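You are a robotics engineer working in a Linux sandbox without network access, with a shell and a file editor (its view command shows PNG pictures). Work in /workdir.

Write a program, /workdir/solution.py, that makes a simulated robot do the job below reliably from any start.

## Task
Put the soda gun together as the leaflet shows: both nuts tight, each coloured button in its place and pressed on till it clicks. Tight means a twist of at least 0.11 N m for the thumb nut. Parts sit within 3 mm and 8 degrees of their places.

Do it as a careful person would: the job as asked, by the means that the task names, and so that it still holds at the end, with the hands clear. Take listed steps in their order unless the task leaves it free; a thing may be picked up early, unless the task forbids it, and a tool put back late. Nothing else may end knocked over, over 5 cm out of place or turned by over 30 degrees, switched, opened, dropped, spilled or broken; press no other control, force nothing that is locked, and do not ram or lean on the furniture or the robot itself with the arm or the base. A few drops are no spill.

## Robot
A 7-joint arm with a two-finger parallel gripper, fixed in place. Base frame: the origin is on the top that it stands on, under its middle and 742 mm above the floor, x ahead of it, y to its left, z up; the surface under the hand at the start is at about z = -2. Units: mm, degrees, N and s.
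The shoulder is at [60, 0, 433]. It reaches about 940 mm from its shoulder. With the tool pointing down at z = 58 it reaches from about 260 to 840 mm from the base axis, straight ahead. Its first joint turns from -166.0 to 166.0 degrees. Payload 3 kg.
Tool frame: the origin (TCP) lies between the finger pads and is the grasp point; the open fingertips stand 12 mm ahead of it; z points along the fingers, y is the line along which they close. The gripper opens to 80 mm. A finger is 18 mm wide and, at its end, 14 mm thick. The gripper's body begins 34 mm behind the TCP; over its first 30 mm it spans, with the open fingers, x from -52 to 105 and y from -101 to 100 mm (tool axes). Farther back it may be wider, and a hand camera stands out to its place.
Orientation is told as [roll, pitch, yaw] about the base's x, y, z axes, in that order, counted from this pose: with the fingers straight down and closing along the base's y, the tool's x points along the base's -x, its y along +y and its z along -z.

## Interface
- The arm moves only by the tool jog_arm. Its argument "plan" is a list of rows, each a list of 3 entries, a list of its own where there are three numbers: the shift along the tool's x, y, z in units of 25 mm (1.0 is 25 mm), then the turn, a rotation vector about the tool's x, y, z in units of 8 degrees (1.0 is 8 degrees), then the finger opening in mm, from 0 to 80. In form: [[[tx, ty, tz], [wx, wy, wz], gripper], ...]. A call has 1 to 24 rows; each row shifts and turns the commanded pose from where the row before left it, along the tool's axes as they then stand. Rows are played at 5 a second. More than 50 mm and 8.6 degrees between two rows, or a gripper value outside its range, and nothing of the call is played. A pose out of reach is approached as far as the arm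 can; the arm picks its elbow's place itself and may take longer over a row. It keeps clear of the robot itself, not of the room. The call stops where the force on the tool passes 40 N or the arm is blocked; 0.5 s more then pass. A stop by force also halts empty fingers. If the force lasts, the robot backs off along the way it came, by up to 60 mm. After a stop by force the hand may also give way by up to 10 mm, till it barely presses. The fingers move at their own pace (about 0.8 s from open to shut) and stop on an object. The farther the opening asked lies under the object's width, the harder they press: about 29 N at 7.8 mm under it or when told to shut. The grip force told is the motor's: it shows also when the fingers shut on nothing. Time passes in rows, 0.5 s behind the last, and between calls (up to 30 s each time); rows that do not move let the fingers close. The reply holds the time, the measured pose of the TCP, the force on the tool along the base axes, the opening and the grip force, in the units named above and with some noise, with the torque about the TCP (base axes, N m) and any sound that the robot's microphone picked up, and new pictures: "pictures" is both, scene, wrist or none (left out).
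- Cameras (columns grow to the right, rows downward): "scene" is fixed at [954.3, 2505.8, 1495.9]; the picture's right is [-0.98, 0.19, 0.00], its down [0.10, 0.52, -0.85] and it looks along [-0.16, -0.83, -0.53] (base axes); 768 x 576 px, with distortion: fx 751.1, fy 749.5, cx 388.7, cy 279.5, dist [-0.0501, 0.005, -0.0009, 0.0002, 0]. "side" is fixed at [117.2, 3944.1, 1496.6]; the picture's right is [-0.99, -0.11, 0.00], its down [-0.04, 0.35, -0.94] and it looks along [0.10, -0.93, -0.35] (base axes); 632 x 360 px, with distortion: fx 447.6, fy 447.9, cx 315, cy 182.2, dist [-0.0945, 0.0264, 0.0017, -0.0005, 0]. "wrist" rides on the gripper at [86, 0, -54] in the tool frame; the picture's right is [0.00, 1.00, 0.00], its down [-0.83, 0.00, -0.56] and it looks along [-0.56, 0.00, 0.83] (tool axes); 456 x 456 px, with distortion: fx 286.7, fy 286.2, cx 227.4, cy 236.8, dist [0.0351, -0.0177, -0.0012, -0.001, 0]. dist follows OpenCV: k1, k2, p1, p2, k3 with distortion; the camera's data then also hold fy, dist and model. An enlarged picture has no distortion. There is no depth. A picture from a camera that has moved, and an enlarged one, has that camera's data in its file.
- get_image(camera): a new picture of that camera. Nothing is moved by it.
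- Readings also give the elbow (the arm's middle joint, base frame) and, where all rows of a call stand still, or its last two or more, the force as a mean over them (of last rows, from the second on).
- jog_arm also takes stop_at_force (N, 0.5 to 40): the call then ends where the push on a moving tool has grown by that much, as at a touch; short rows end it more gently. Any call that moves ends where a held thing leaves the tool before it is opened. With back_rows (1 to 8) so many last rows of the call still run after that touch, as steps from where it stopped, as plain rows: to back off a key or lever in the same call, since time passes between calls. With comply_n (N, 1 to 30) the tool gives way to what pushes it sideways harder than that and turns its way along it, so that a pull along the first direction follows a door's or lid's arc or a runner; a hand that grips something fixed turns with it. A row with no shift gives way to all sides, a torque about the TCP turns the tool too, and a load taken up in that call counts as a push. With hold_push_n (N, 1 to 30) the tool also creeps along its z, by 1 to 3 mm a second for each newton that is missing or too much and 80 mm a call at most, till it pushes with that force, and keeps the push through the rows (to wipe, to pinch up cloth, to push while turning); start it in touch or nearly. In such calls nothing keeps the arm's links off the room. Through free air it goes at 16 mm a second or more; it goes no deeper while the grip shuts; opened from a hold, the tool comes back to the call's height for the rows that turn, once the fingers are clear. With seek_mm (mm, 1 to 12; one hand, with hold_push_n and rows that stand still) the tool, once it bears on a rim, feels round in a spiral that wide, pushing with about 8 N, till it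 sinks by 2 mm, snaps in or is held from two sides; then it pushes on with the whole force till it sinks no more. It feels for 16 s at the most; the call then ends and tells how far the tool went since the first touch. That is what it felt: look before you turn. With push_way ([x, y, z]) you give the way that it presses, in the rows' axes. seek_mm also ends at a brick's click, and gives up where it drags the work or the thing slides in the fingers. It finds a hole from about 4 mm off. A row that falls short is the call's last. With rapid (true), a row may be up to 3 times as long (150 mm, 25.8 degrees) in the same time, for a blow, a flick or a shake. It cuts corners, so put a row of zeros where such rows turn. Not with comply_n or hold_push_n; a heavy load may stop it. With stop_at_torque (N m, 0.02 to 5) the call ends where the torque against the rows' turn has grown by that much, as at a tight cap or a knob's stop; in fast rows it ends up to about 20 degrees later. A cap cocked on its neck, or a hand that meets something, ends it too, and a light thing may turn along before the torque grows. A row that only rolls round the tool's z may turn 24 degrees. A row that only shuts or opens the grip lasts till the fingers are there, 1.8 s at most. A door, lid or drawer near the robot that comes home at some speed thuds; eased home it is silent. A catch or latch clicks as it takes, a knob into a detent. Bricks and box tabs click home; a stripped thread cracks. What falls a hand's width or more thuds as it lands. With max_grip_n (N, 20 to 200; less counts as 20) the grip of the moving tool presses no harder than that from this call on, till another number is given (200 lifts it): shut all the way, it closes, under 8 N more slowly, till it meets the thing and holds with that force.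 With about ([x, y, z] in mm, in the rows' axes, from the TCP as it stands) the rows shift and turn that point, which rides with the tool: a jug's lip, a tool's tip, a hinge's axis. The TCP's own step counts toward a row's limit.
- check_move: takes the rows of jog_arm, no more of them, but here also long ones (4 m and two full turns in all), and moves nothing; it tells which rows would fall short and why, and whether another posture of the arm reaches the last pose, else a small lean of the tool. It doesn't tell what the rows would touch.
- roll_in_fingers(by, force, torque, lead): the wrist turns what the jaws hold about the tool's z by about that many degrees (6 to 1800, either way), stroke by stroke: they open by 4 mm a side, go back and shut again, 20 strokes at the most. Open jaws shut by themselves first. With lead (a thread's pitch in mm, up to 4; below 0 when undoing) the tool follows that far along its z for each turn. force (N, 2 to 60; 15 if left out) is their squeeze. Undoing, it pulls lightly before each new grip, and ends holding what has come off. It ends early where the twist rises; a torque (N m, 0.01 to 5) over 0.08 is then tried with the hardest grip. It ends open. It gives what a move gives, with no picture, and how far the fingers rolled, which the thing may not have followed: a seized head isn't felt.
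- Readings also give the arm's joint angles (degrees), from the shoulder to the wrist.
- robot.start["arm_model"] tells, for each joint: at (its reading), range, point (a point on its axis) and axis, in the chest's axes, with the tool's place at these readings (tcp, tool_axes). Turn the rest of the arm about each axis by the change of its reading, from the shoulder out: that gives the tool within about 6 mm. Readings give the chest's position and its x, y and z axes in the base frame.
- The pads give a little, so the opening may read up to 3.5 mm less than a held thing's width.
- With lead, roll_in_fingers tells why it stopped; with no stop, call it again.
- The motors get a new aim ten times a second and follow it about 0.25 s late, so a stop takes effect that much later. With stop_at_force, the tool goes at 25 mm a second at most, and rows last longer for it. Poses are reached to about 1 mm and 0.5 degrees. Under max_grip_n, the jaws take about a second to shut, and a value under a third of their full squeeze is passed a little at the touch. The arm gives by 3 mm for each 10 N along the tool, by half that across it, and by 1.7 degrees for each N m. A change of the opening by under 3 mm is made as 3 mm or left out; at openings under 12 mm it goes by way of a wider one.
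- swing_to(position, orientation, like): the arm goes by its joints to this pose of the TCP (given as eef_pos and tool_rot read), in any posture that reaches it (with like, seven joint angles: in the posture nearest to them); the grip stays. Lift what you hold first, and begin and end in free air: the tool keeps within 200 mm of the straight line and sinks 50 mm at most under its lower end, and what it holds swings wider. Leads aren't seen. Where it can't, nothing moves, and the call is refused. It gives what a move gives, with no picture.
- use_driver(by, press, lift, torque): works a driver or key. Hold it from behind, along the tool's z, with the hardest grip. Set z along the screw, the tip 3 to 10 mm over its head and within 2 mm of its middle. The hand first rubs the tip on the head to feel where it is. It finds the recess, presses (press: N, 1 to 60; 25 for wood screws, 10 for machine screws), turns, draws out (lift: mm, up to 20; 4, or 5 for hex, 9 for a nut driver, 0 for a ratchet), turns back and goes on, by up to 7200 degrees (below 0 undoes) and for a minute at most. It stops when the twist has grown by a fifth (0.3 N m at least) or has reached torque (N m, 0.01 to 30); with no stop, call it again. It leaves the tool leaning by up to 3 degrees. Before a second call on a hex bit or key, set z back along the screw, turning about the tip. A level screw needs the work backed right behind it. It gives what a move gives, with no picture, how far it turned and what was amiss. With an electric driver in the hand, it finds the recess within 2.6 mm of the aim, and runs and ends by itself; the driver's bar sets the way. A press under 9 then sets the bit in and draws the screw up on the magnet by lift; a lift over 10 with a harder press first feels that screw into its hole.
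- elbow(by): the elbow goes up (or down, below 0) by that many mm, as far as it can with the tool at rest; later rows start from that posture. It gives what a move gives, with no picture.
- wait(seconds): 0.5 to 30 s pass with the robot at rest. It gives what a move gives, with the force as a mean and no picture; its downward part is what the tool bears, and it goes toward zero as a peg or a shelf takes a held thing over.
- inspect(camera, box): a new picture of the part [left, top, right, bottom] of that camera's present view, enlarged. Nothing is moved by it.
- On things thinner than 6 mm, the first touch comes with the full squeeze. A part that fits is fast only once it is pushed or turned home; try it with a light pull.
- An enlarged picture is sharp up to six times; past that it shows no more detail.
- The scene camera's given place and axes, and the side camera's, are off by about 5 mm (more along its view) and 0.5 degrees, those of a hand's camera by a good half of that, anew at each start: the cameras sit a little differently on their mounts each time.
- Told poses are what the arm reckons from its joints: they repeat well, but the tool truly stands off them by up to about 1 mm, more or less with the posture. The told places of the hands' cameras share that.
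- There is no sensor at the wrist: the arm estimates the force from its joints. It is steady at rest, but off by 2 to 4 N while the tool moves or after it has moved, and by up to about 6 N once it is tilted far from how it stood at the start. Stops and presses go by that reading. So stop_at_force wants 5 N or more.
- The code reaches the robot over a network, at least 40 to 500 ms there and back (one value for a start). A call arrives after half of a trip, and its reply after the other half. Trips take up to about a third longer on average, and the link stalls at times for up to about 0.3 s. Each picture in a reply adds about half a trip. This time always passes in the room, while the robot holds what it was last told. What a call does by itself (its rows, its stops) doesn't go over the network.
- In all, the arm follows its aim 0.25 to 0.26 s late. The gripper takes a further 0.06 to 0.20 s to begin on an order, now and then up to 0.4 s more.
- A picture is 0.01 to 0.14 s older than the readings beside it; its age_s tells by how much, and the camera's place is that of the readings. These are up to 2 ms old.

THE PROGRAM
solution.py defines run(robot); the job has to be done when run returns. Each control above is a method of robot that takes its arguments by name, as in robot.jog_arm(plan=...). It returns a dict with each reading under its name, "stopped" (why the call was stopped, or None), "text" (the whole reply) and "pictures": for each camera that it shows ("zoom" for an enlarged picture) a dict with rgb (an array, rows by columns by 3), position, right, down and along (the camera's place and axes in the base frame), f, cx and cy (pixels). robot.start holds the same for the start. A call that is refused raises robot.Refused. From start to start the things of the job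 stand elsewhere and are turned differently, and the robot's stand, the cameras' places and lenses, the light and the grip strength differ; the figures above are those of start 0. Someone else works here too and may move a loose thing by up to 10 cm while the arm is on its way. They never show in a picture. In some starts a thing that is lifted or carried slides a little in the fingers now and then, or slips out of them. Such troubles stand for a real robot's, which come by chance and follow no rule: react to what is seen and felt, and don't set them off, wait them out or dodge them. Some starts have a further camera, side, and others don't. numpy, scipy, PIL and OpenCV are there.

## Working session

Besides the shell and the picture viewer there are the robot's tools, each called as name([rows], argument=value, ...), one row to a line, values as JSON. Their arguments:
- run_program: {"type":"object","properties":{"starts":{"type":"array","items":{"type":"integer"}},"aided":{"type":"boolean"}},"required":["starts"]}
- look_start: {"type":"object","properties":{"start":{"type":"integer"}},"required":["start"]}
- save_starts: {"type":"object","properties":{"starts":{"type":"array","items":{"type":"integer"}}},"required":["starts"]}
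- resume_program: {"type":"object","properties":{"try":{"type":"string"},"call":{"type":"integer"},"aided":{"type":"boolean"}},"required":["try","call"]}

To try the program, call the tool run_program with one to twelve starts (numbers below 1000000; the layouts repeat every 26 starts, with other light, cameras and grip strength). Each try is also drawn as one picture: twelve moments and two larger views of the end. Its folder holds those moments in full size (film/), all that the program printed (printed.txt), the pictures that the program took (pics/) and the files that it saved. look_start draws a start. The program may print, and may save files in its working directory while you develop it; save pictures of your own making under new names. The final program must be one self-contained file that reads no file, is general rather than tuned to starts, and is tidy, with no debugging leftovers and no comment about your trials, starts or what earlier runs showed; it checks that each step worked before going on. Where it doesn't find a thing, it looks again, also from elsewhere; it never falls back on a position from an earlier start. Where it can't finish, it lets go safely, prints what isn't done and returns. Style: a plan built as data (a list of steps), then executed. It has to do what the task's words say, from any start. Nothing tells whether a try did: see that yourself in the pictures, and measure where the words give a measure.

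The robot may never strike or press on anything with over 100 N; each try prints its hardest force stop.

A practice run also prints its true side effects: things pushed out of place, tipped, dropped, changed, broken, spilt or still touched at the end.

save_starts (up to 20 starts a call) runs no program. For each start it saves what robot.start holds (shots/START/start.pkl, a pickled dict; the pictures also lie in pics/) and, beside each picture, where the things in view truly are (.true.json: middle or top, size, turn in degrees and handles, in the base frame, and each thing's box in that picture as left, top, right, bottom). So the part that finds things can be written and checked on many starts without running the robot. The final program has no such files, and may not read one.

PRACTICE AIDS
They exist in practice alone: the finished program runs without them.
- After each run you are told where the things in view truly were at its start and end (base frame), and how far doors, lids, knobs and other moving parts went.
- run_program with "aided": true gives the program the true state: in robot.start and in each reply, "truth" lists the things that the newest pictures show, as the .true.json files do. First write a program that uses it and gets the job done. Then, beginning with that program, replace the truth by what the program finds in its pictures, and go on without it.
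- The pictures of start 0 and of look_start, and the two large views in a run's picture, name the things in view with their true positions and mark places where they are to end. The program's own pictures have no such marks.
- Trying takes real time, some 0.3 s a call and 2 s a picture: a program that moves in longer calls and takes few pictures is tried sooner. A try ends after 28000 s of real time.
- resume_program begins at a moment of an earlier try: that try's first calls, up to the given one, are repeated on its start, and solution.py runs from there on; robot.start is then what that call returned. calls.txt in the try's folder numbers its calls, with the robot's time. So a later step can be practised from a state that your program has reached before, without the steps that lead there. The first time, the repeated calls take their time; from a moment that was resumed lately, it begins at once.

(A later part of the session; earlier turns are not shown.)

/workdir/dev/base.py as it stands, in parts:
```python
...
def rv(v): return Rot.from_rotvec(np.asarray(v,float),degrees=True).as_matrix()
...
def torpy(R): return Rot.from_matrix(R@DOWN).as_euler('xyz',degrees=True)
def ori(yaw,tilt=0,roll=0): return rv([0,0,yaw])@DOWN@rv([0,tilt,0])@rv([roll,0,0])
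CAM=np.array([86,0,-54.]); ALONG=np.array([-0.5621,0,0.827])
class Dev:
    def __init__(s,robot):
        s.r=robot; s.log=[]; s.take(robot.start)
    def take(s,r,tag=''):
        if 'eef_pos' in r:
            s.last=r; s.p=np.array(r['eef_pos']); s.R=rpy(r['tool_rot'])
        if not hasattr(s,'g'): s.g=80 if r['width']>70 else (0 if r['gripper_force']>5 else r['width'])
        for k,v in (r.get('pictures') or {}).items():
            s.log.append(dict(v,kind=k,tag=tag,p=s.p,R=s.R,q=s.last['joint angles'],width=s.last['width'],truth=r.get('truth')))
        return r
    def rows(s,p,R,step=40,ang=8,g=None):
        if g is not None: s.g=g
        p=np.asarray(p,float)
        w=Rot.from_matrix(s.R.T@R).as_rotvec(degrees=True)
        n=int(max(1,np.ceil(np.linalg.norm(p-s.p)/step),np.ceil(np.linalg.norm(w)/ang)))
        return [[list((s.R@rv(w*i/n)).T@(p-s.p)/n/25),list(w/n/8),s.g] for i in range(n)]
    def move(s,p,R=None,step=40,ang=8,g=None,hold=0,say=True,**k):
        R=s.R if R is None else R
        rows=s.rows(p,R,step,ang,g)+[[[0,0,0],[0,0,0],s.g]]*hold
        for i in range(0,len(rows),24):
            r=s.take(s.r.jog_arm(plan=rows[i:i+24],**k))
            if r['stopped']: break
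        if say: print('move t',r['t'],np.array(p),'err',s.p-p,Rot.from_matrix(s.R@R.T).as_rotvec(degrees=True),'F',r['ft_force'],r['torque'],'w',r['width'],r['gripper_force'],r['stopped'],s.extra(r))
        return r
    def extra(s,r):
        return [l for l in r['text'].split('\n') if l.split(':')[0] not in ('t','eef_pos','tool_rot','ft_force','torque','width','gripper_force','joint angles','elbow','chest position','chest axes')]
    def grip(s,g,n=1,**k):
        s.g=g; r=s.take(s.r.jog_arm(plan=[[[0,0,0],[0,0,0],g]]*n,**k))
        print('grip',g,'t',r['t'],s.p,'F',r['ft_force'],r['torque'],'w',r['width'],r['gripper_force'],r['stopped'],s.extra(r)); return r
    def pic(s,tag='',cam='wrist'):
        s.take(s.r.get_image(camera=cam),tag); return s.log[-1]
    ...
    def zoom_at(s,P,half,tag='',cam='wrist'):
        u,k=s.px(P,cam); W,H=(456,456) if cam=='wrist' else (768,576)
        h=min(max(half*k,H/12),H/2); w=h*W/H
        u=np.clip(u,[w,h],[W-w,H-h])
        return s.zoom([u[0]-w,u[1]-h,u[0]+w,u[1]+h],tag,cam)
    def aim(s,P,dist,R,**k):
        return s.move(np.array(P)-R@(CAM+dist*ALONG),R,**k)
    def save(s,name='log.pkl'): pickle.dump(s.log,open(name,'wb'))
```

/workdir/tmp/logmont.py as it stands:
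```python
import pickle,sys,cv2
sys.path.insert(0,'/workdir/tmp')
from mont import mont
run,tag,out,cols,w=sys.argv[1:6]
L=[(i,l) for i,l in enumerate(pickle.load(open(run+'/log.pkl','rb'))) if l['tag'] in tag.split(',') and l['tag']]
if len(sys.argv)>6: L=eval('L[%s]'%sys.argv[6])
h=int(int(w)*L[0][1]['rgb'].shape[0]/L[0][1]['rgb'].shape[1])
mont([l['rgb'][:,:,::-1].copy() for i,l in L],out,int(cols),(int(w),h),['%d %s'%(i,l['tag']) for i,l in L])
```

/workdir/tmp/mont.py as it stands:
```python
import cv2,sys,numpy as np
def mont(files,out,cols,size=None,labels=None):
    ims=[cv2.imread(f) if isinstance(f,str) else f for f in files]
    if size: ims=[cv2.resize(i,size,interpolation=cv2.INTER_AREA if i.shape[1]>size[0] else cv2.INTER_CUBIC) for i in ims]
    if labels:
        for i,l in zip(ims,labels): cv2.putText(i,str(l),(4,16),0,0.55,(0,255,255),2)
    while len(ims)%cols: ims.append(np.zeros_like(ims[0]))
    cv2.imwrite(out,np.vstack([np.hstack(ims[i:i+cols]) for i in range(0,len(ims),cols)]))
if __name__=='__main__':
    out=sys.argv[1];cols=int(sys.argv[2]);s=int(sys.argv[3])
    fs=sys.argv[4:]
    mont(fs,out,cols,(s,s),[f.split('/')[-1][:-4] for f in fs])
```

```bash
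cd /workdir; python3 - <<'E'
s=open('dev/base.py').read()
s=s.replace("""    def rows(s,p,R,step=40,ang=8,g=None):
        if g is not None: s.g=g
        p=np.asarray(p,float)
        w=Rot.from_matrix(s.R.T@R).as_rotvec(degrees=True)
        n=int(max(1,np.ceil(np.linalg.norm(p-s.p)/step),np.ceil(np.linalg.norm(w)/ang)))
        return [[list((s.R@rv(w*i/n)).T@(p-s.p)/n/25),list(w/n/8),s.g] for i in range(n)]
""","""    def rows(s,p,R,step=40,ang=8,g=None):
        if g is not None: s.g=g
        p=np.asarray(p,float)
        w=Rot.from_matrix(s.cR.T@R).as_rotvec(degrees=True)
        n=int(max(1,np.ceil(np.linalg.norm(p-s.cp)/step),np.ceil(np.linalg.norm(w)/ang)))
        return [[list((s.cR@rv(w*i/n)).T@(p-s.cp)/n/25),list(w/n/8),s.g] for i in range(n)]
    def sync(s): s.cp,s.cR=s.p.copy(),s.R.copy()
""")
s=s.replace("s.take(robot.start)","s.take(robot.start); s.sync()")
s=s.replace("R=s.R if R is None else R","R=s.cR if R is None else R")
s=s.replace("        if say: print('move t'","        s.cp,s.cR=np.array(p,float),R\n        if r['stopped'] or 'out of reach' in r['text'] or 'hold_push_n' in k or 'comply_n' in k: s.sync()\n        if say: print('move t'")
s=s.replace("'chest position','chest axes')","'chest position','chest axes','mean force',\"joints allow a turn about the tool's z of\")")
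s=s.replace("class Dev:","import builtins\ndef print(*a):\n    if __name__=='base': builtins.print(*a)\n    else:\n        with open('dbg.txt','a') as f: builtins.print(*a,file=f)\nclass Dev:")
open('dev/base.py','w').write(s)
E
cat > dev/e3.py <<'E'
def run(robot):
    d=Dev(robot)
    G=np.array([499,297,62.])
    for yaw,tilt,dist in ((30,34,380),(30,34,170),(30,0,300),(-50,0,150),(-50,0,260),(0,0,150),(50,0,150),(100,0,150),(150,0,150),(200,0,150),(130,20,220),(40,0,200)):
        d.aim(G,dist,ori(yaw,tilt),hold=2)
        print(d.last['joint angles'])
        d.zoom_at(G,65,'gun')
        if dist>250: d.pic('wide')
    for yaw,tilt in ((20,34),(-40,0),(20,-10)):
        d.aim([634,260,13],230,ori(yaw,tilt),hold=2); d.zoom_at([634,260,13],80,'plate')
    for name,P,zt in (('valve',[352,355,10],26),('button',[324,310,-1],8),('nut',[515,43,2],10)):
        P=np.array(P,float)
        d.move([*d.p[:2],200]); d.move([*P[:2],200])
        for yaw in (-40,100,45):
            d.aim(P,150,ori(yaw),hold=2,g=40); d.zoom_at(P,22,name)
        R=ori(45)
        off=R@np.array([-8.9,3.3,0])
        d.move(np.array([*P[:2],60])+off,R)
        d.move(np.array([*P[:2],zt])+off,R,stop_at_force=8,step=5)
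        d.zoom_at(d.p+d.R@[0,0,10],30,name)
        d.grip(0,2)
        d.zoom_at(d.p+d.R@[0,0,10],30,name)
        p=d.cp
        d.move(p+[0,0,100],hold=2)
        d.zoom_at(d.p+d.R@[0,0,10],30,name)
        d.move([400,300,280],ori(90,0))
        d.move([400,480,400],ori(90,-35),hold=2)
        d.zoom_at(d.p+d.R@[0,0,10],25,'s',cam='scene')
        d.move([400,480,400],ori(90,-75),hold=2)
        d.zoom_at(d.p+d.R@[0,0,10],25,'s',cam='scene')
        d.move([400,300,280],ori(90,0))
        d.move(p+[0,0,100],R)
        d.move(p+[0,0,10],R)
        d.move(p+[0,0,-5],R,step=2,stop_at_force=6)
        d.grip(40)
        d.move(p+[0,0,100],R)
    d.save()
E
cat dev/base.py dev/e3.py > solution.py
```

```text
(no output)
```

run_program(starts=[8], aided=true)

```text
start 8: the program ran to its end; ended at 183 s after 111 calls; force stops 0; side effects: none; picture: runs/007_start8/film.png
truly, at the start (base frame, mm): valve middle [750.0, 472.0, 10.0], turned 38.0 degrees; valve middle [352.0, 355.0, 10.0], turned -173.0 degrees; valve middle [548.0, 424.0, 10.0], turned -83.0 degrees; valve middle [752.0, 378.0, 10.0], turned 148.0 degrees; valve middle [553.0, 116.0, 10.0], turned -90.0 degrees; button plate middle [634.0, 260.0, 10.0], turned -162.0 degrees; thumb nut middle [749.0, 320.0, 2.0], turned 114.0 degrees; thumb nut middle [515.0, 43.0, 2.0], turned 57.0 degrees; red button middle [324.0, 310.0, -1.0], turned -80.0 degrees; yellow button middle [195.0, 271.0, -1.0], turned 146.0 degrees; white button middle [593.0, 164.0, -1.0], turned 106.0 degrees; orange button middle [447.0, -4.0, -1.0], turned 159.0 degrees; green button middle [296.0, 10.0, -1.0], turned -28.0 degrees; blue button middle [373.0, 9.0, -1.0], turned -138.0 degrees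; plate rest middle [634.0, 260.0, 0.0], turned -162.0 degrees; leaflet middle [748.0, 46.0, 135.0], turned -134.0 degrees
truly, at the end (base frame, mm): valve middle [750.0, 472.0, 10.0], turned 38.0 degrees; valve middle [340.0, 333.0, -1.0], turned 134.0 degrees; valve middle [548.0, 424.0, 10.0], turned -83.0 degrees; valve middle [752.0, 378.0, 10.0], turned 148.0 degrees; valve middle [553.0, 116.0, 10.0], turned -90.0 degrees; button plate middle [634.0, 260.0, 10.0], turned -162.0 degrees; thumb nut middle [749.0, 320.0, 2.0], turned 114.0 degrees; thumb nut middle [513.0, 46.0, 2.0], turned 59.0 degrees; red button middle [315.0, 309.0, -1.0], turned -70.0 degrees; yellow button middle [195.0, 271.0, -1.0], turned 146.0 degrees; white button middle [593.0, 164.0, -1.0], turned 106.0 degrees; orange button middle [447.0, -4.0, -1.0], turned 159.0 degrees; green button middle [296.0, 10.0, -1.0], turned -28.0 degrees; blue button middle [373.0, 9.0, -1.0], turned -138.0 degrees; leaflet middle [749.0, 45.0, 135.0], turned -134.0 degrees; plate rest middle [634.0, 260.0, 0.0], turned -162.0 degrees
```

```bash
cd /workdir; tail -n +30 runs/007_start8/dbg.txt | cut -c1-330 | grep -v 'None \[\]$'; grep grip runs/007_start8/dbg.txt;  python3 tmp/logmont.py runs/007_start8 valve,button,nut tmp/a.png 6 330; python3 tmp/logmont.py runs/007_start8 s tmp/b.png 3 600
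```

```text
move t 132.8 [327.96 318.63   3.  ] err [-0.16  1.97  5.9 ] [ 0.14 -0.   -0.2 ] F [-0.5, -0.4, 1.3] [0.04, -0.2, 0.16] w 8.3 42.1 stopped in row 6: the force on the tool changed by as much as was asked; the commanded pose now lies on the row's line, as far along as the tool got ["stopped in row 6: the force on the tool changed b
move t 157.6 [518.96  51.63  10.  ] err [ 0.24 -0.03  5.1 ] [-0.07 -0.07  0.2 ] F [0.3, -1.9, -1.0] [0.21, 0.09, 0.01] w 40.3 0.0 stopped in row 10: the force on the tool changed by as much as was asked; the commanded pose now lies on the row's line, as far along as the tool got ["stopped in row 10: the force on the tool changed
move t 180.3 [519.2  51.6  10.1] err [ 0.6 -0.4  5.3] [0.07 0.07 0.1 ] F [0.8, 0.0, 0.4] [-0.02, 0.08, 0.15] w 17.6 41.8 stopped in row 7: the force on the tool changed by as much as was asked; the commanded pose now lies on the row's line, as far along as the tool got ["stopped in row 7: the force on the tool changed by as much
grip 0 t 69.6 [356.5 365.2  25.7] F [0.3, -0.9, 0.8] [0.11, -0.04, 0.1] w 0.0 32.4 None []
grip 40 t 90.6 [356.5 365.4  20.2] F [0.7, -0.9, 0.9] [0.06, 0.18, 0.25] w 40.0 0.0 None []
grip 0 t 113.6 [328.3 320.6   7.8] F [0.3, 0.4, 1.0] [-0.07, -0.03, 0.16] w 8.3 42.0 None []
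grip 40 t 134.3 [327.9 320.6   8.9] F [-0.5, -0.4, 1.4] [0.03, -0.2, 0.17] w 40.3 0.1 None []
grip 0 t 159.8 [519.4  51.8  15.4] F [0.0, -1.7, -0.8] [0.2, 0.08, 0.01] w 17.6 42.7 None []
grip 40 t 181.8 [519.7  51.2  15.3] F [0.7, -0.1, 0.5] [-0.02, 0.03, 0.2] w 40.3 0.1 None []
```

View /workdir/tmp/a.png

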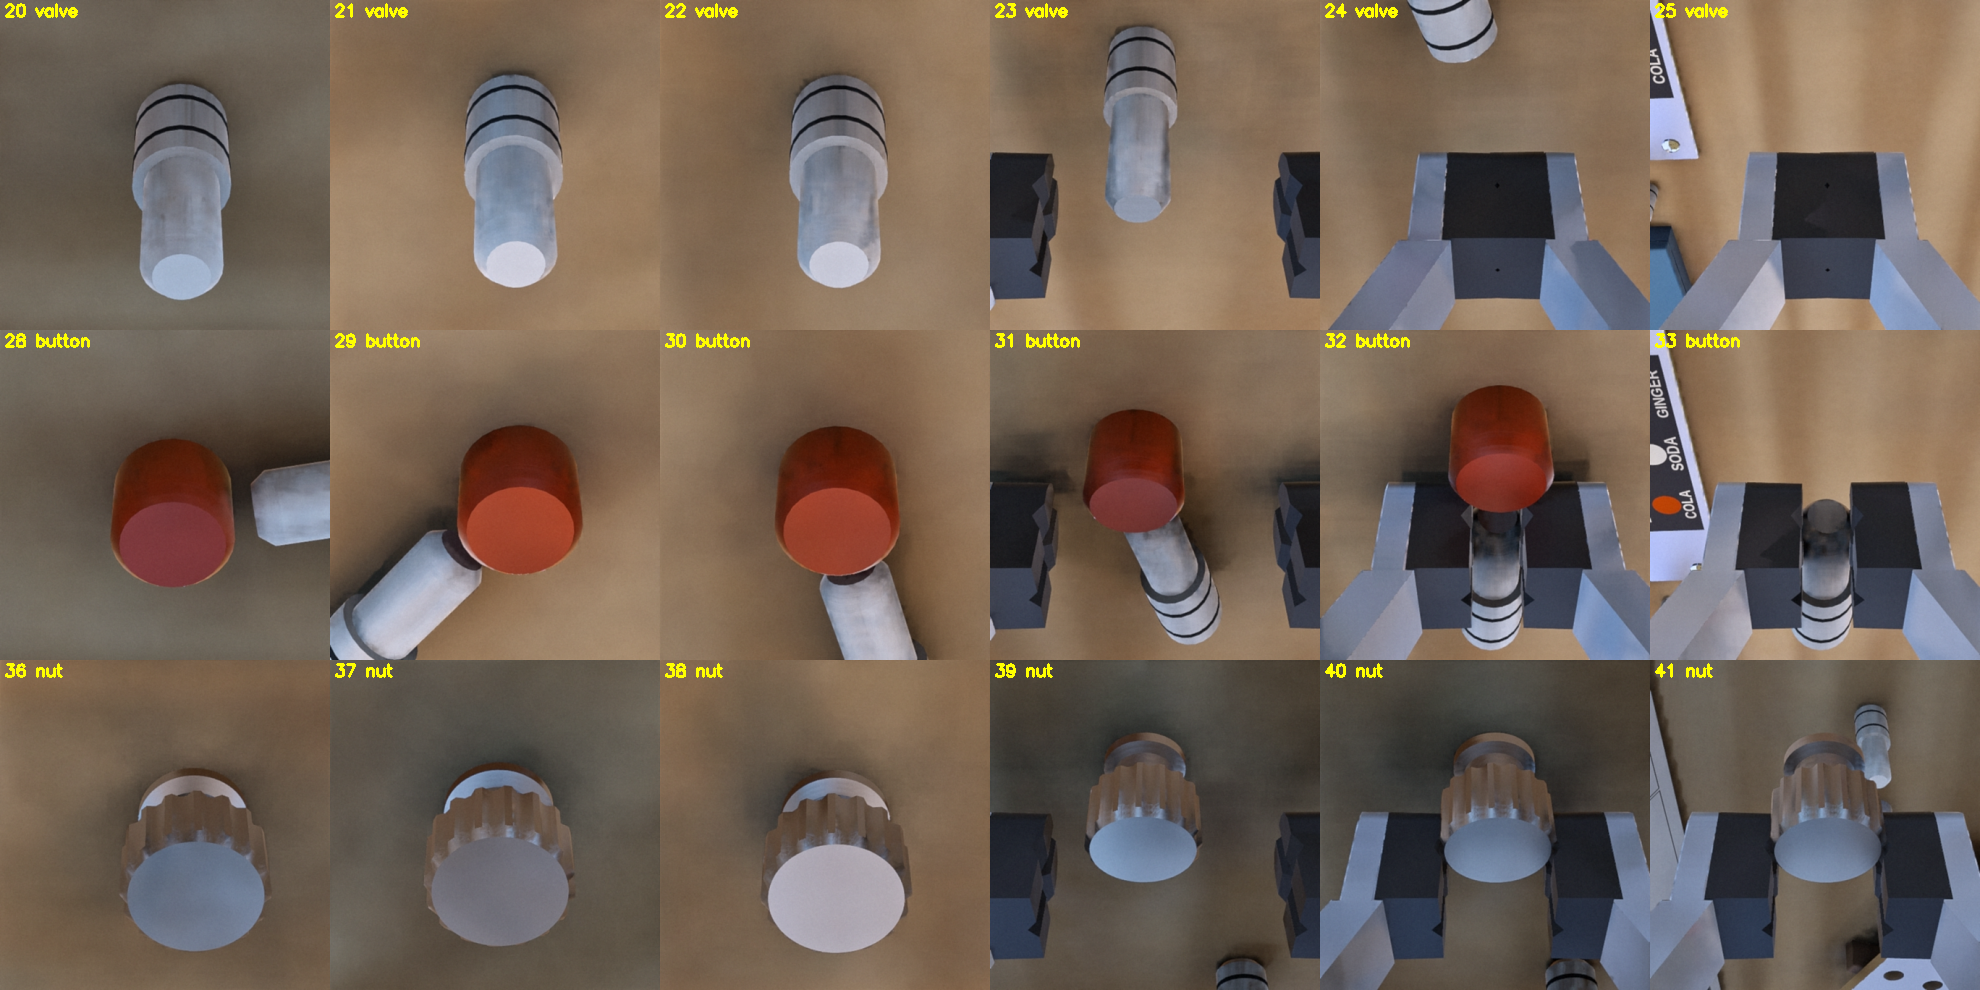

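View /workdir/tmp/b.png

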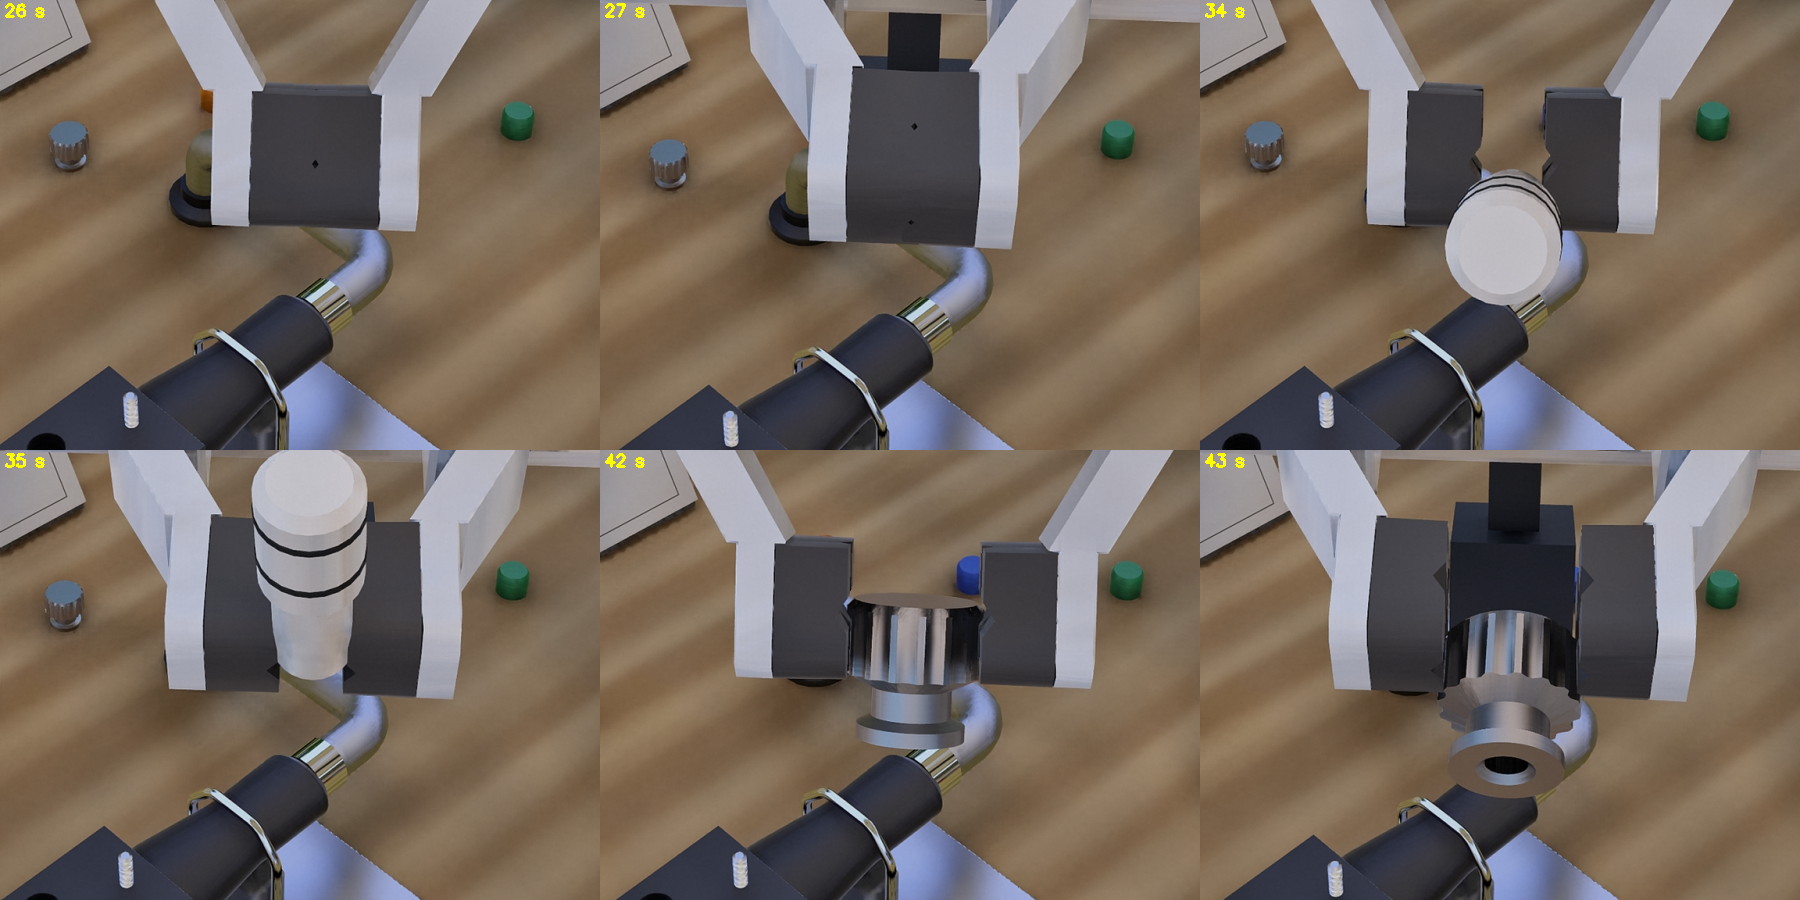

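```bash
cd /workdir; cat > tmp/m3.py <<'E'
import sys; sys.path.insert(0,'dev')
from base import *
from scipy.optimize import least_squares
np.set_printoptions(precision=3)
LL=pickle.load(open('runs/007_start8/log.pkl','rb'))
L=[l for l in LL if l['tag']=='gun']+[l for l in pickle.load(open('runs/005_start8/log.pkl','rb')) if l['tag']=='gun' and l['kind']=='zoom']
def cam(l,x):
    A=np.stack([l['right'],l['down'],l['along']],1)
    return l['position']+A@x[:3],A@rv(x[3:6]),l['f']*(1+x[6])
def proj(l,x,P):
    c,A,f=cam(l,x); v=(P-c)@A
    return v[...,:2]/v[...,2:]*f*[1,1+x[7]]+[l['cx'],l['cy']]
def snap(l,x,P,T,reach,pol=0):
    u=proj(l,x,P); t=proj(l,x,P+0.01*T)-u; n=np.c_[t[:,1],-t[:,0]]; n/=np.linalg.norm(n,axis=1)[:,None]
    s=np.arange(-reach,reach+.01,.25)
    q=(u[:,None]+s[:,None]*n[:,None]).astype(np.float32)
    im=cv2.GaussianBlur(l['rgb'].astype(np.float32),(0,0),.8)
    pr=cv2.remap(im,q[...,0],q[...,1],cv2.INTER_CUBIC,borderMode=cv2.BORDER_REPLICATE)
    g=pr[:,4:]-pr[:,:-4]; g=np.linalg.norm(g,axis=2) if pol==0 else pol*g.sum(2)
    k=g.argmax(1); ok=(u>3).all(1)&(u<452).all(1)
    return u+s[2:-2][k][:,None]*n,n,ok*np.minimum(g.max(1)/6,1)
a=np.linspace(0,2*np.pi,32,endpoint=False); C=np.c_[np.cos(a),np.sin(a),0*a]; CT=np.c_[-np.sin(a),np.cos(a),0*a]
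def holes(g): return g[:3]+np.array([[i*g[4],j*g[5],0] for i in(-1,0,1) for j in(-.5,.5)])@rv([0,0,g[3]]).T
def rims(g): return (holes(g)[:,None]+g[6]*C).reshape(-1,3)
if __name__=='__main__':
  for fpri in (1e-6,1):
    z=np.r_[-4.4,-6.2,-6.6,-.75,.25,-1.1,0,0,499.2,297.1,61.6,48.9,28.2,27.3,6.9]
    for reach in (12,10,5,3):
        S=[snap(l,z[:8],rims(z[8:]),np.tile(CT,(6,1)),reach,-1) for l in L]
        def res(z): return np.concatenate([((proj(l,z[:8],rims(z[8:]))-t)*n).sum(1)*w for l,(t,n,w) in zip(L,S)]+[z[6:8]/fpri])
        s=least_squares(res,z,x_scale='jac',loss='soft_l1'); z=s.x
    print(z,np.median(abs(s.fun)))
    for l,(t,n,w) in zip(L,S):
        o=least_squares(lambda e:((proj(l,z[:8],rims(z[8:]+np.r_[e,0,0,0]))-t)*n).sum(1)*w,np.zeros(4),loss='soft_l1',f_scale=.5)
        if fpri<1: print(np.round(torpy(l['R'])),o.x,np.median(abs(o.fun)).round(2),l['q'])
    if fpri<1: pickle.dump(z,open('tmp/x.pkl','wb'))
E
python3 tmp/m3.py
```

```text
[ -2.128  -2.715   2.466   0.157  -0.293  -0.031  -0.     -0.    499.094 298.521  61.282  47.617  27.075  26.098   6.754] 0.5381405041280234
[ 0. 34. 30.] [-0.063  0.235 -0.886  0.078] 0.6 [28.1, 30.5, 6.3, 85.7, -0.6, 97.8, 4.6]
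[ 0. 34. 30.] [-0.278 -0.472 -0.097  0.049] 0.41 [28.5, 48.1, 5.8, 88.8, -2.2, 77.0, 4.8]
[ 0. -0. 30.] [ 0.258  0.165  0.033 -0.055] 0.19 [26.7, 1.2, 8.1, 147.4, -0.1, 31.3, 5.0]
[  0.  -0. -50.] [ 0.025 -0.171  0.154 -0.009] 0.22 [38.5, 29.6, -4.0, 129.5, 4.9, 20.9, 80.5]
[  0.  -0. -50.] [ 0.036  0.051 -0.28   0.001] 0.17 [45.6, 16.2, -4.8, 132.2, 2.2, 31.5, 89.2]
[ 0.  0. -0.] [-0.054  0.18   0.019  0.029] 0.19 [29.7, 29.7, 3.7, 129.2, -4.2, 21.1, 36.9]
[ 0.  0. 50.] [-0.201 -0.217  0.416 -0.076] 0.2 [19.4, 30.6, 12.7, 128.6, -17.0, 22.4, -3.8]
[ -0.   0. 100.] [-0.192 -0.432  0.476 -0.016] 0.17 [9.6, 32.3, 21.5, 127.9, -29.2, 24.2, -44.8]
[ -0.   0. 150.] [-0.051 -0.303  0.006  0.079] 0.23 [-0.5, 35.1, 30.7, 127.2, -39.8, 27.1, -88.2]
[  -0.    0. -160.] [-0.095  0.035  0.05   0.002] 0.26 [-9.0, 38.8, 38.7, 126.3, -49.3, 31.0, -132.2]
[ -0.  20. 130.] [0.172 0.367 0.    0.04 ] 0.29 [13.6, 23.3, 24.4, 128.1, -49.4, 40.2, -52.5]
[-0.  0. 40.] [-0.157 -0.085  0.363 -0.072] 0.2 [11.8, 22.0, 19.7, 135.5, -17.9, 24.6, 6.9]
[ 0.  0. 30.] [ 0.129 -0.287  0.468 -0.056] 0.21 [41.6, 21.1, -5.3, 134.0, 5.6, 25.1, 1.9]
[-1. 34. 30.] [ 0.007 -0.275 -0.161  0.03 ] 0.32 [38.9, 47.9, -5.9, 82.7, 6.0, 83.6, 1.0]
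[  0.   0. -40.] [ 0.331 -0.248  0.069 -0.059] 0.16 [58.6, 25.5, -18.0, 127.8, 16.5, 28.8, 68.0]
[  0.   0. -90.] [ 0.477 -0.073 -0.258 -0.071] 0.17 [67.0, 31.8, -27.6, 120.5, 26.2, 33.6, 110.7]
[-0.  0. 90.] [ 0.18  -0.389  0.394 -0.028] 0.17 [26.7, 23.0, 5.0, 130.9, -4.9, 26.2, -54.4]
[ -0.  -0. 140.] [-0.017  0.206 -0.071  0.072] 0.15 [15.6, 27.5, 15.1, 123.9, -13.1, 30.2, -99.3]
[  1. -25. -46.] [-0.171 -0.406 -1.021 -0.015] 0.27 [-9.1, 63.4, 70.8, 118.6, -87.7, 83.3, -208.6]
[  1. -25. -46.] [-0.218 -0.34  -0.975 -0.011] 0.27 [-9.1, 63.4, 70.8, 118.6, -87.7, 83.3, -208.6]
[  0. -25. 135.] [-0.889  0.568 -0.353  0.132] 0.21 [-39.7, 66.2, 64.6, 107.2, -42.8, 58.5, -92.8]
[ -2.112  -2.673   3.346   0.168  -0.299  -0.009  -0.006  -0.001 499.084 298.505  61.332  47.596  27.121  26.147   6.763] 0.5283873614468457
```

```bash
cd /workdir; cat > tmp/m4.py <<'E'
import sys; sys.path.insert(0,'tmp')
from m3 import *
z=pickle.load(open('tmp/x.pkl','rb')); x=z[:8]; g=z[8:]
L5=pickle.load(open('runs/005_start8/log.pkl','rb'))
Rg=rv([0,0,g[3]])
def ortho(l,o,ax,ay,xr,yr,k,grid=10):
    X,Y=np.meshgrid(np.arange(xr[0],xr[1],1/k),np.arange(yr[1],yr[0],-1/k))
    P=o+X[...,None]*ax+Y[...,None]*ay
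    c,A,f=cam(l,x); v=(P-c)@A; v=v[...,:2]/v[...,2:]
    if 'dist' in l:
        r2=(v**2).sum(-1,keepdims=True); v=v*(1+l['dist'][0]*r2+l['dist'][1]*r2**2)
    u=(v*f+[l['cx'],l['cy']]).astype(np.float32)
    im=cv2.remap(l['rgb'][:,:,::-1],u[...,0],u[...,1],cv2.INTER_CUBIC)
    im=(255*(im/255.)**.7).astype(np.uint8); ov=im.copy()
    for i in range(int(np.ceil(xr[0]/grid)*grid),xr[1],grid):
        p=int(round((i-xr[0])*k)); cv2.line(ov,(p,0),(p,9999),(0,255,0),1); cv2.putText(im,str(i),(p+1,10),0,.35,(0,0,255),1); cv2.putText(ov,str(i),(p+1,10),0,.35,(0,0,255),1)
    for i in range(int(np.ceil(yr[0]/grid)*grid),yr[1],grid):
        p=int(round((yr[1]-i)*k)); cv2.line(ov,(0,p),(9999,p),(0,255,0),1); cv2.putText(im,str(i),(0,p-1),0,.35,(0,0,255),1); cv2.putText(ov,str(i),(0,p-1),0,.35,(0,0,255),1)
    return cv2.addWeighted(im,.75,ov,.25,0)
if __name__=='__main__':
    A=ortho(L5[28],g[:3],Rg[:,0],Rg[:,2],(-300,130),(-80,40),4,20)
    B=ortho(L5[18],g[:3]+[0,0,-66],Rg[:,0],Rg[:,1],(-300,130),(-50,110),4,20)
    Cc=ortho(L5[21],g[:3],Rg[:,0],Rg[:,2],(-86,86),(-10,25),10,5)
    D=ortho(L5[18],g[:3],Rg[:,0],Rg[:,1],(-300,130),(-40,40),4,20)
    cv2.imwrite('tmp/a.png',np.vstack([A,B,Cc,D]))
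    ims=[]
    for ids,P,r in (((20,21,22),[352,355,28],3),((28,29,30),[324,310,5],6.8),((36,37,38),[515,43,11],8.7)):
        p=np.r_[P,r]
        for reach in (14,8,4):
            S=[snap(LL[i],x,p[:3]+p[3]*C,CT,reach) for i in ids]
            p=least_squares(lambda p:np.concatenate([((proj(LL[i],x,p[:3]+p[3]*C)-t)*n).sum(1)*w for i,(t,n,w) in zip(ids,S)]),p,loss='cauchy',f_scale=reach/4).x
        print(p)
        l=LL[ids[2]]; c=cam(l,x)[0]; v=p[:3]-c; v[2]=0; v/=np.linalg.norm(v)
        ims.append(ortho(l,p[:3],np.cross(v,[0,0,1]),np.array([0,0,1]),(-14,14),(-46,12),16,2))
    cv2.imwrite('tmp/b.png',np.hstack(ims))
    PL=[l for l in LL if l['tag']=='plate']
    def plate(p):
        R=rv([0,0,p[3]]); t=np.linspace(-.9,.9,20)
        P=[np.array([i*p[4],j*p[5],0])+p[6]*C for i in(-1,0,1) for j in (-.5,.5)]+[np.array([i*p[7],0,0])+p[8]*C for i in (-1,1)]
        P+=[np.c_[t*p[9],0*t+s*p[10],0*t] for s in(-1,1)]+[np.c_[0*t+s*p[9],t*p[10],0*t] for s in(-1,1)]
        T=[CT]*8+[np.tile([s,0,0],(20,1)) for s in(-1,1)]+[np.tile([0,-s,0],(20,1)) for s in(-1,1)]
        return np.vstack(P)@R.T+p[:3],np.vstack(T)@R.T
    p=np.array([634,260,13,18,27,26,5.5,56,3.3,68,26.])
    for reach in (8,5,3):
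        S=[snap(l,x,*plate(p),reach,-1) for l in PL]
        o=least_squares(lambda p:np.concatenate([((proj(l,x,plate(p)[0])-t)*n).sum(1)*w for l,(t,n,w) in zip(PL,S)]),p,loss='cauchy',f_scale=reach/4); p=o.x
    print(p,np.median(abs(o.fun)))
E
python3 tmp/m4.py
```

```text
[351.728 354.745  27.544   3.543]
[323.486 308.99    4.688   6.865]
[516.375  43.792  11.763   8.575]
[633.856 260.347  12.1    18.553  26.964  25.985   5.623  56.041   3.325  68.086  26.069] 0.43039028624369613
```

View /workdir/tmp/a.png

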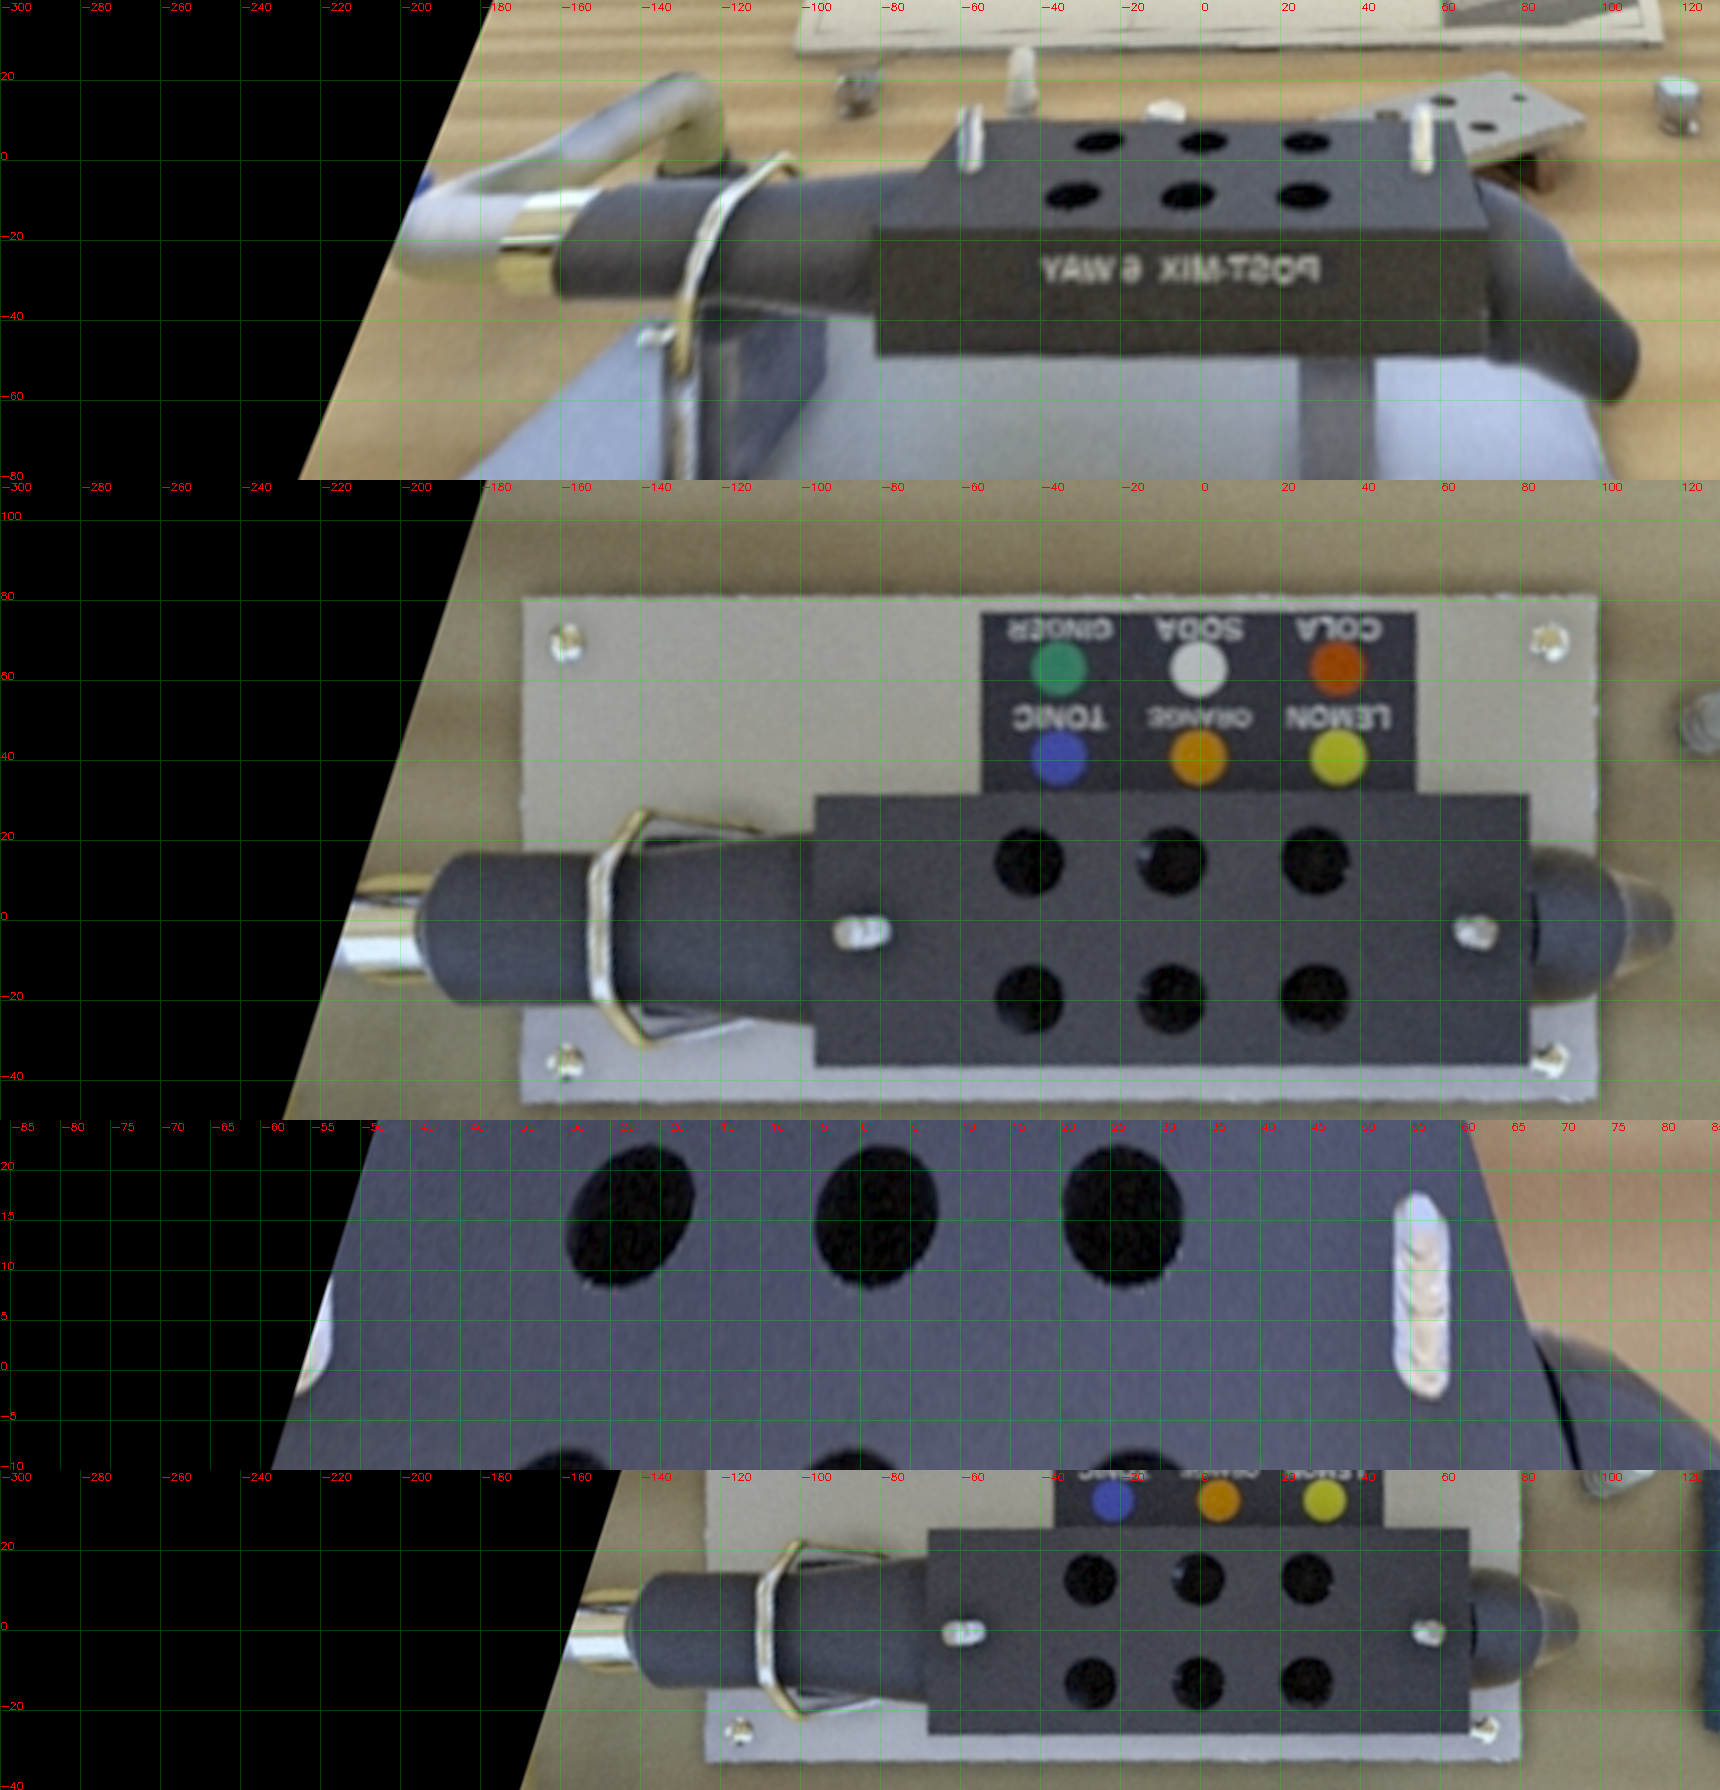

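View /workdir/tmp/b.png

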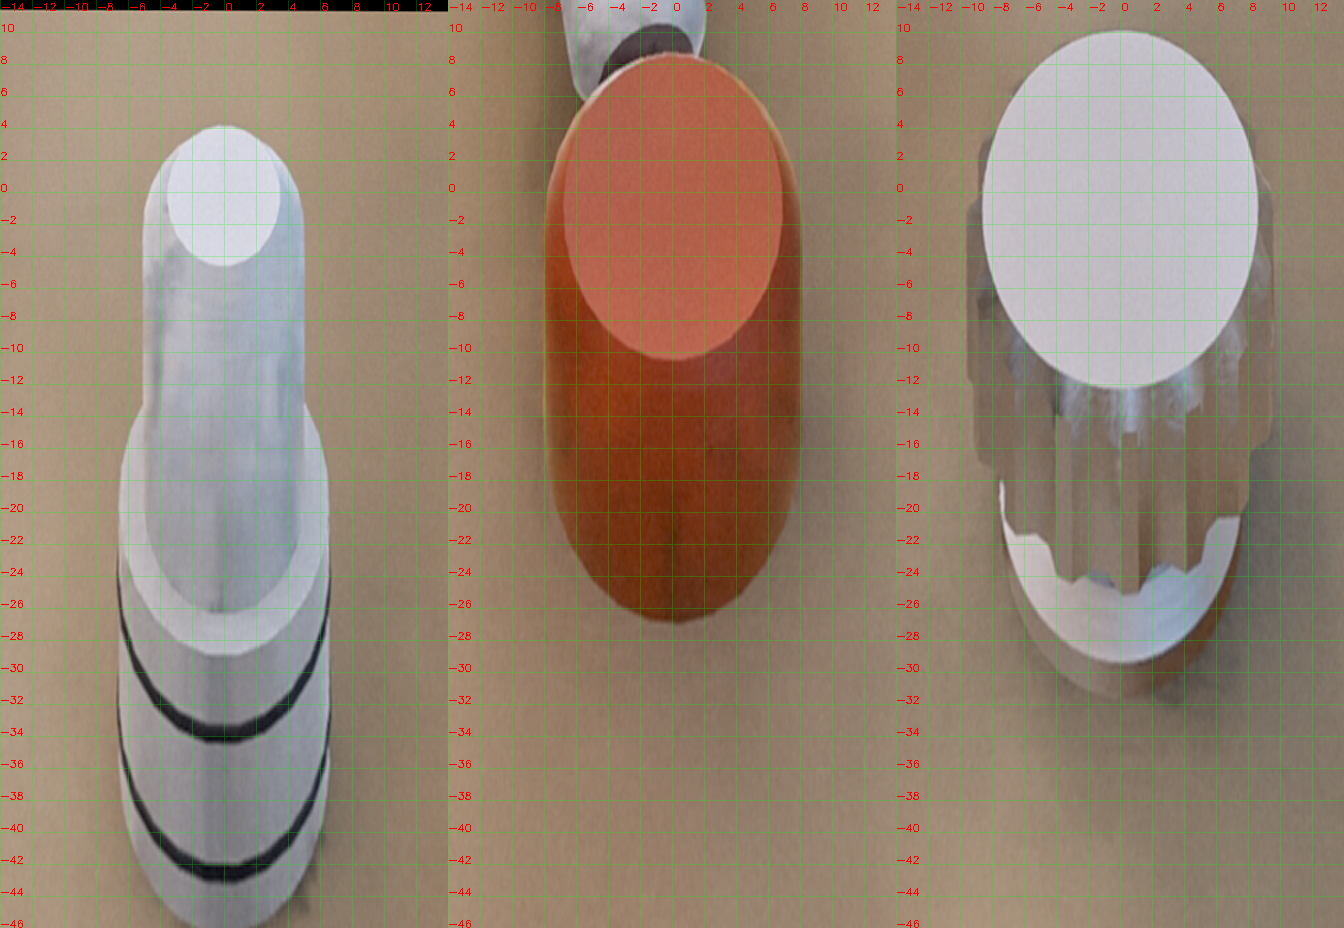

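```bash
cd /workdir; cat > tmp/m5.py <<'E'
import sys; sys.path.insert(0,'tmp')
import m4
from m4 import *
m4.x=np.zeros(8)
E=np.eye(3)
ims=[]
for i in (1,7,8,11,16,17):
    l=pickle.load(open(f'shots/{i}/start.pkl','rb'))['pictures']['scene']
    ims.append(ortho(l,np.array([0,0,100.]),E[0],E[1],(-320,320),(-280,280),1,50))
cv2.imwrite('tmp/a.png',np.vstack([np.hstack(ims[:3]),np.hstack(ims[3:])]))
l=L5[8]; A=ortho(l,l['p'],l['R'][:,0],-l['R'][:,2],(-80,130),(-20,160),4,10)
l=L5[4]; B=ortho(l,l['p'],l['R'][:,1],-l['R'][:,2],(-125,125),(-20,160),4,10)
cv2.imwrite('tmp/b.png',np.hstack([A,B]))
for i in (8,4): l=L5[i]; print(l['R'].T@(l['position']-l['p']))
E
python3 tmp/m5.py
```

```text
[  1.682 581.652 -27.509]
[-427.596    3.171 -394.991]
```

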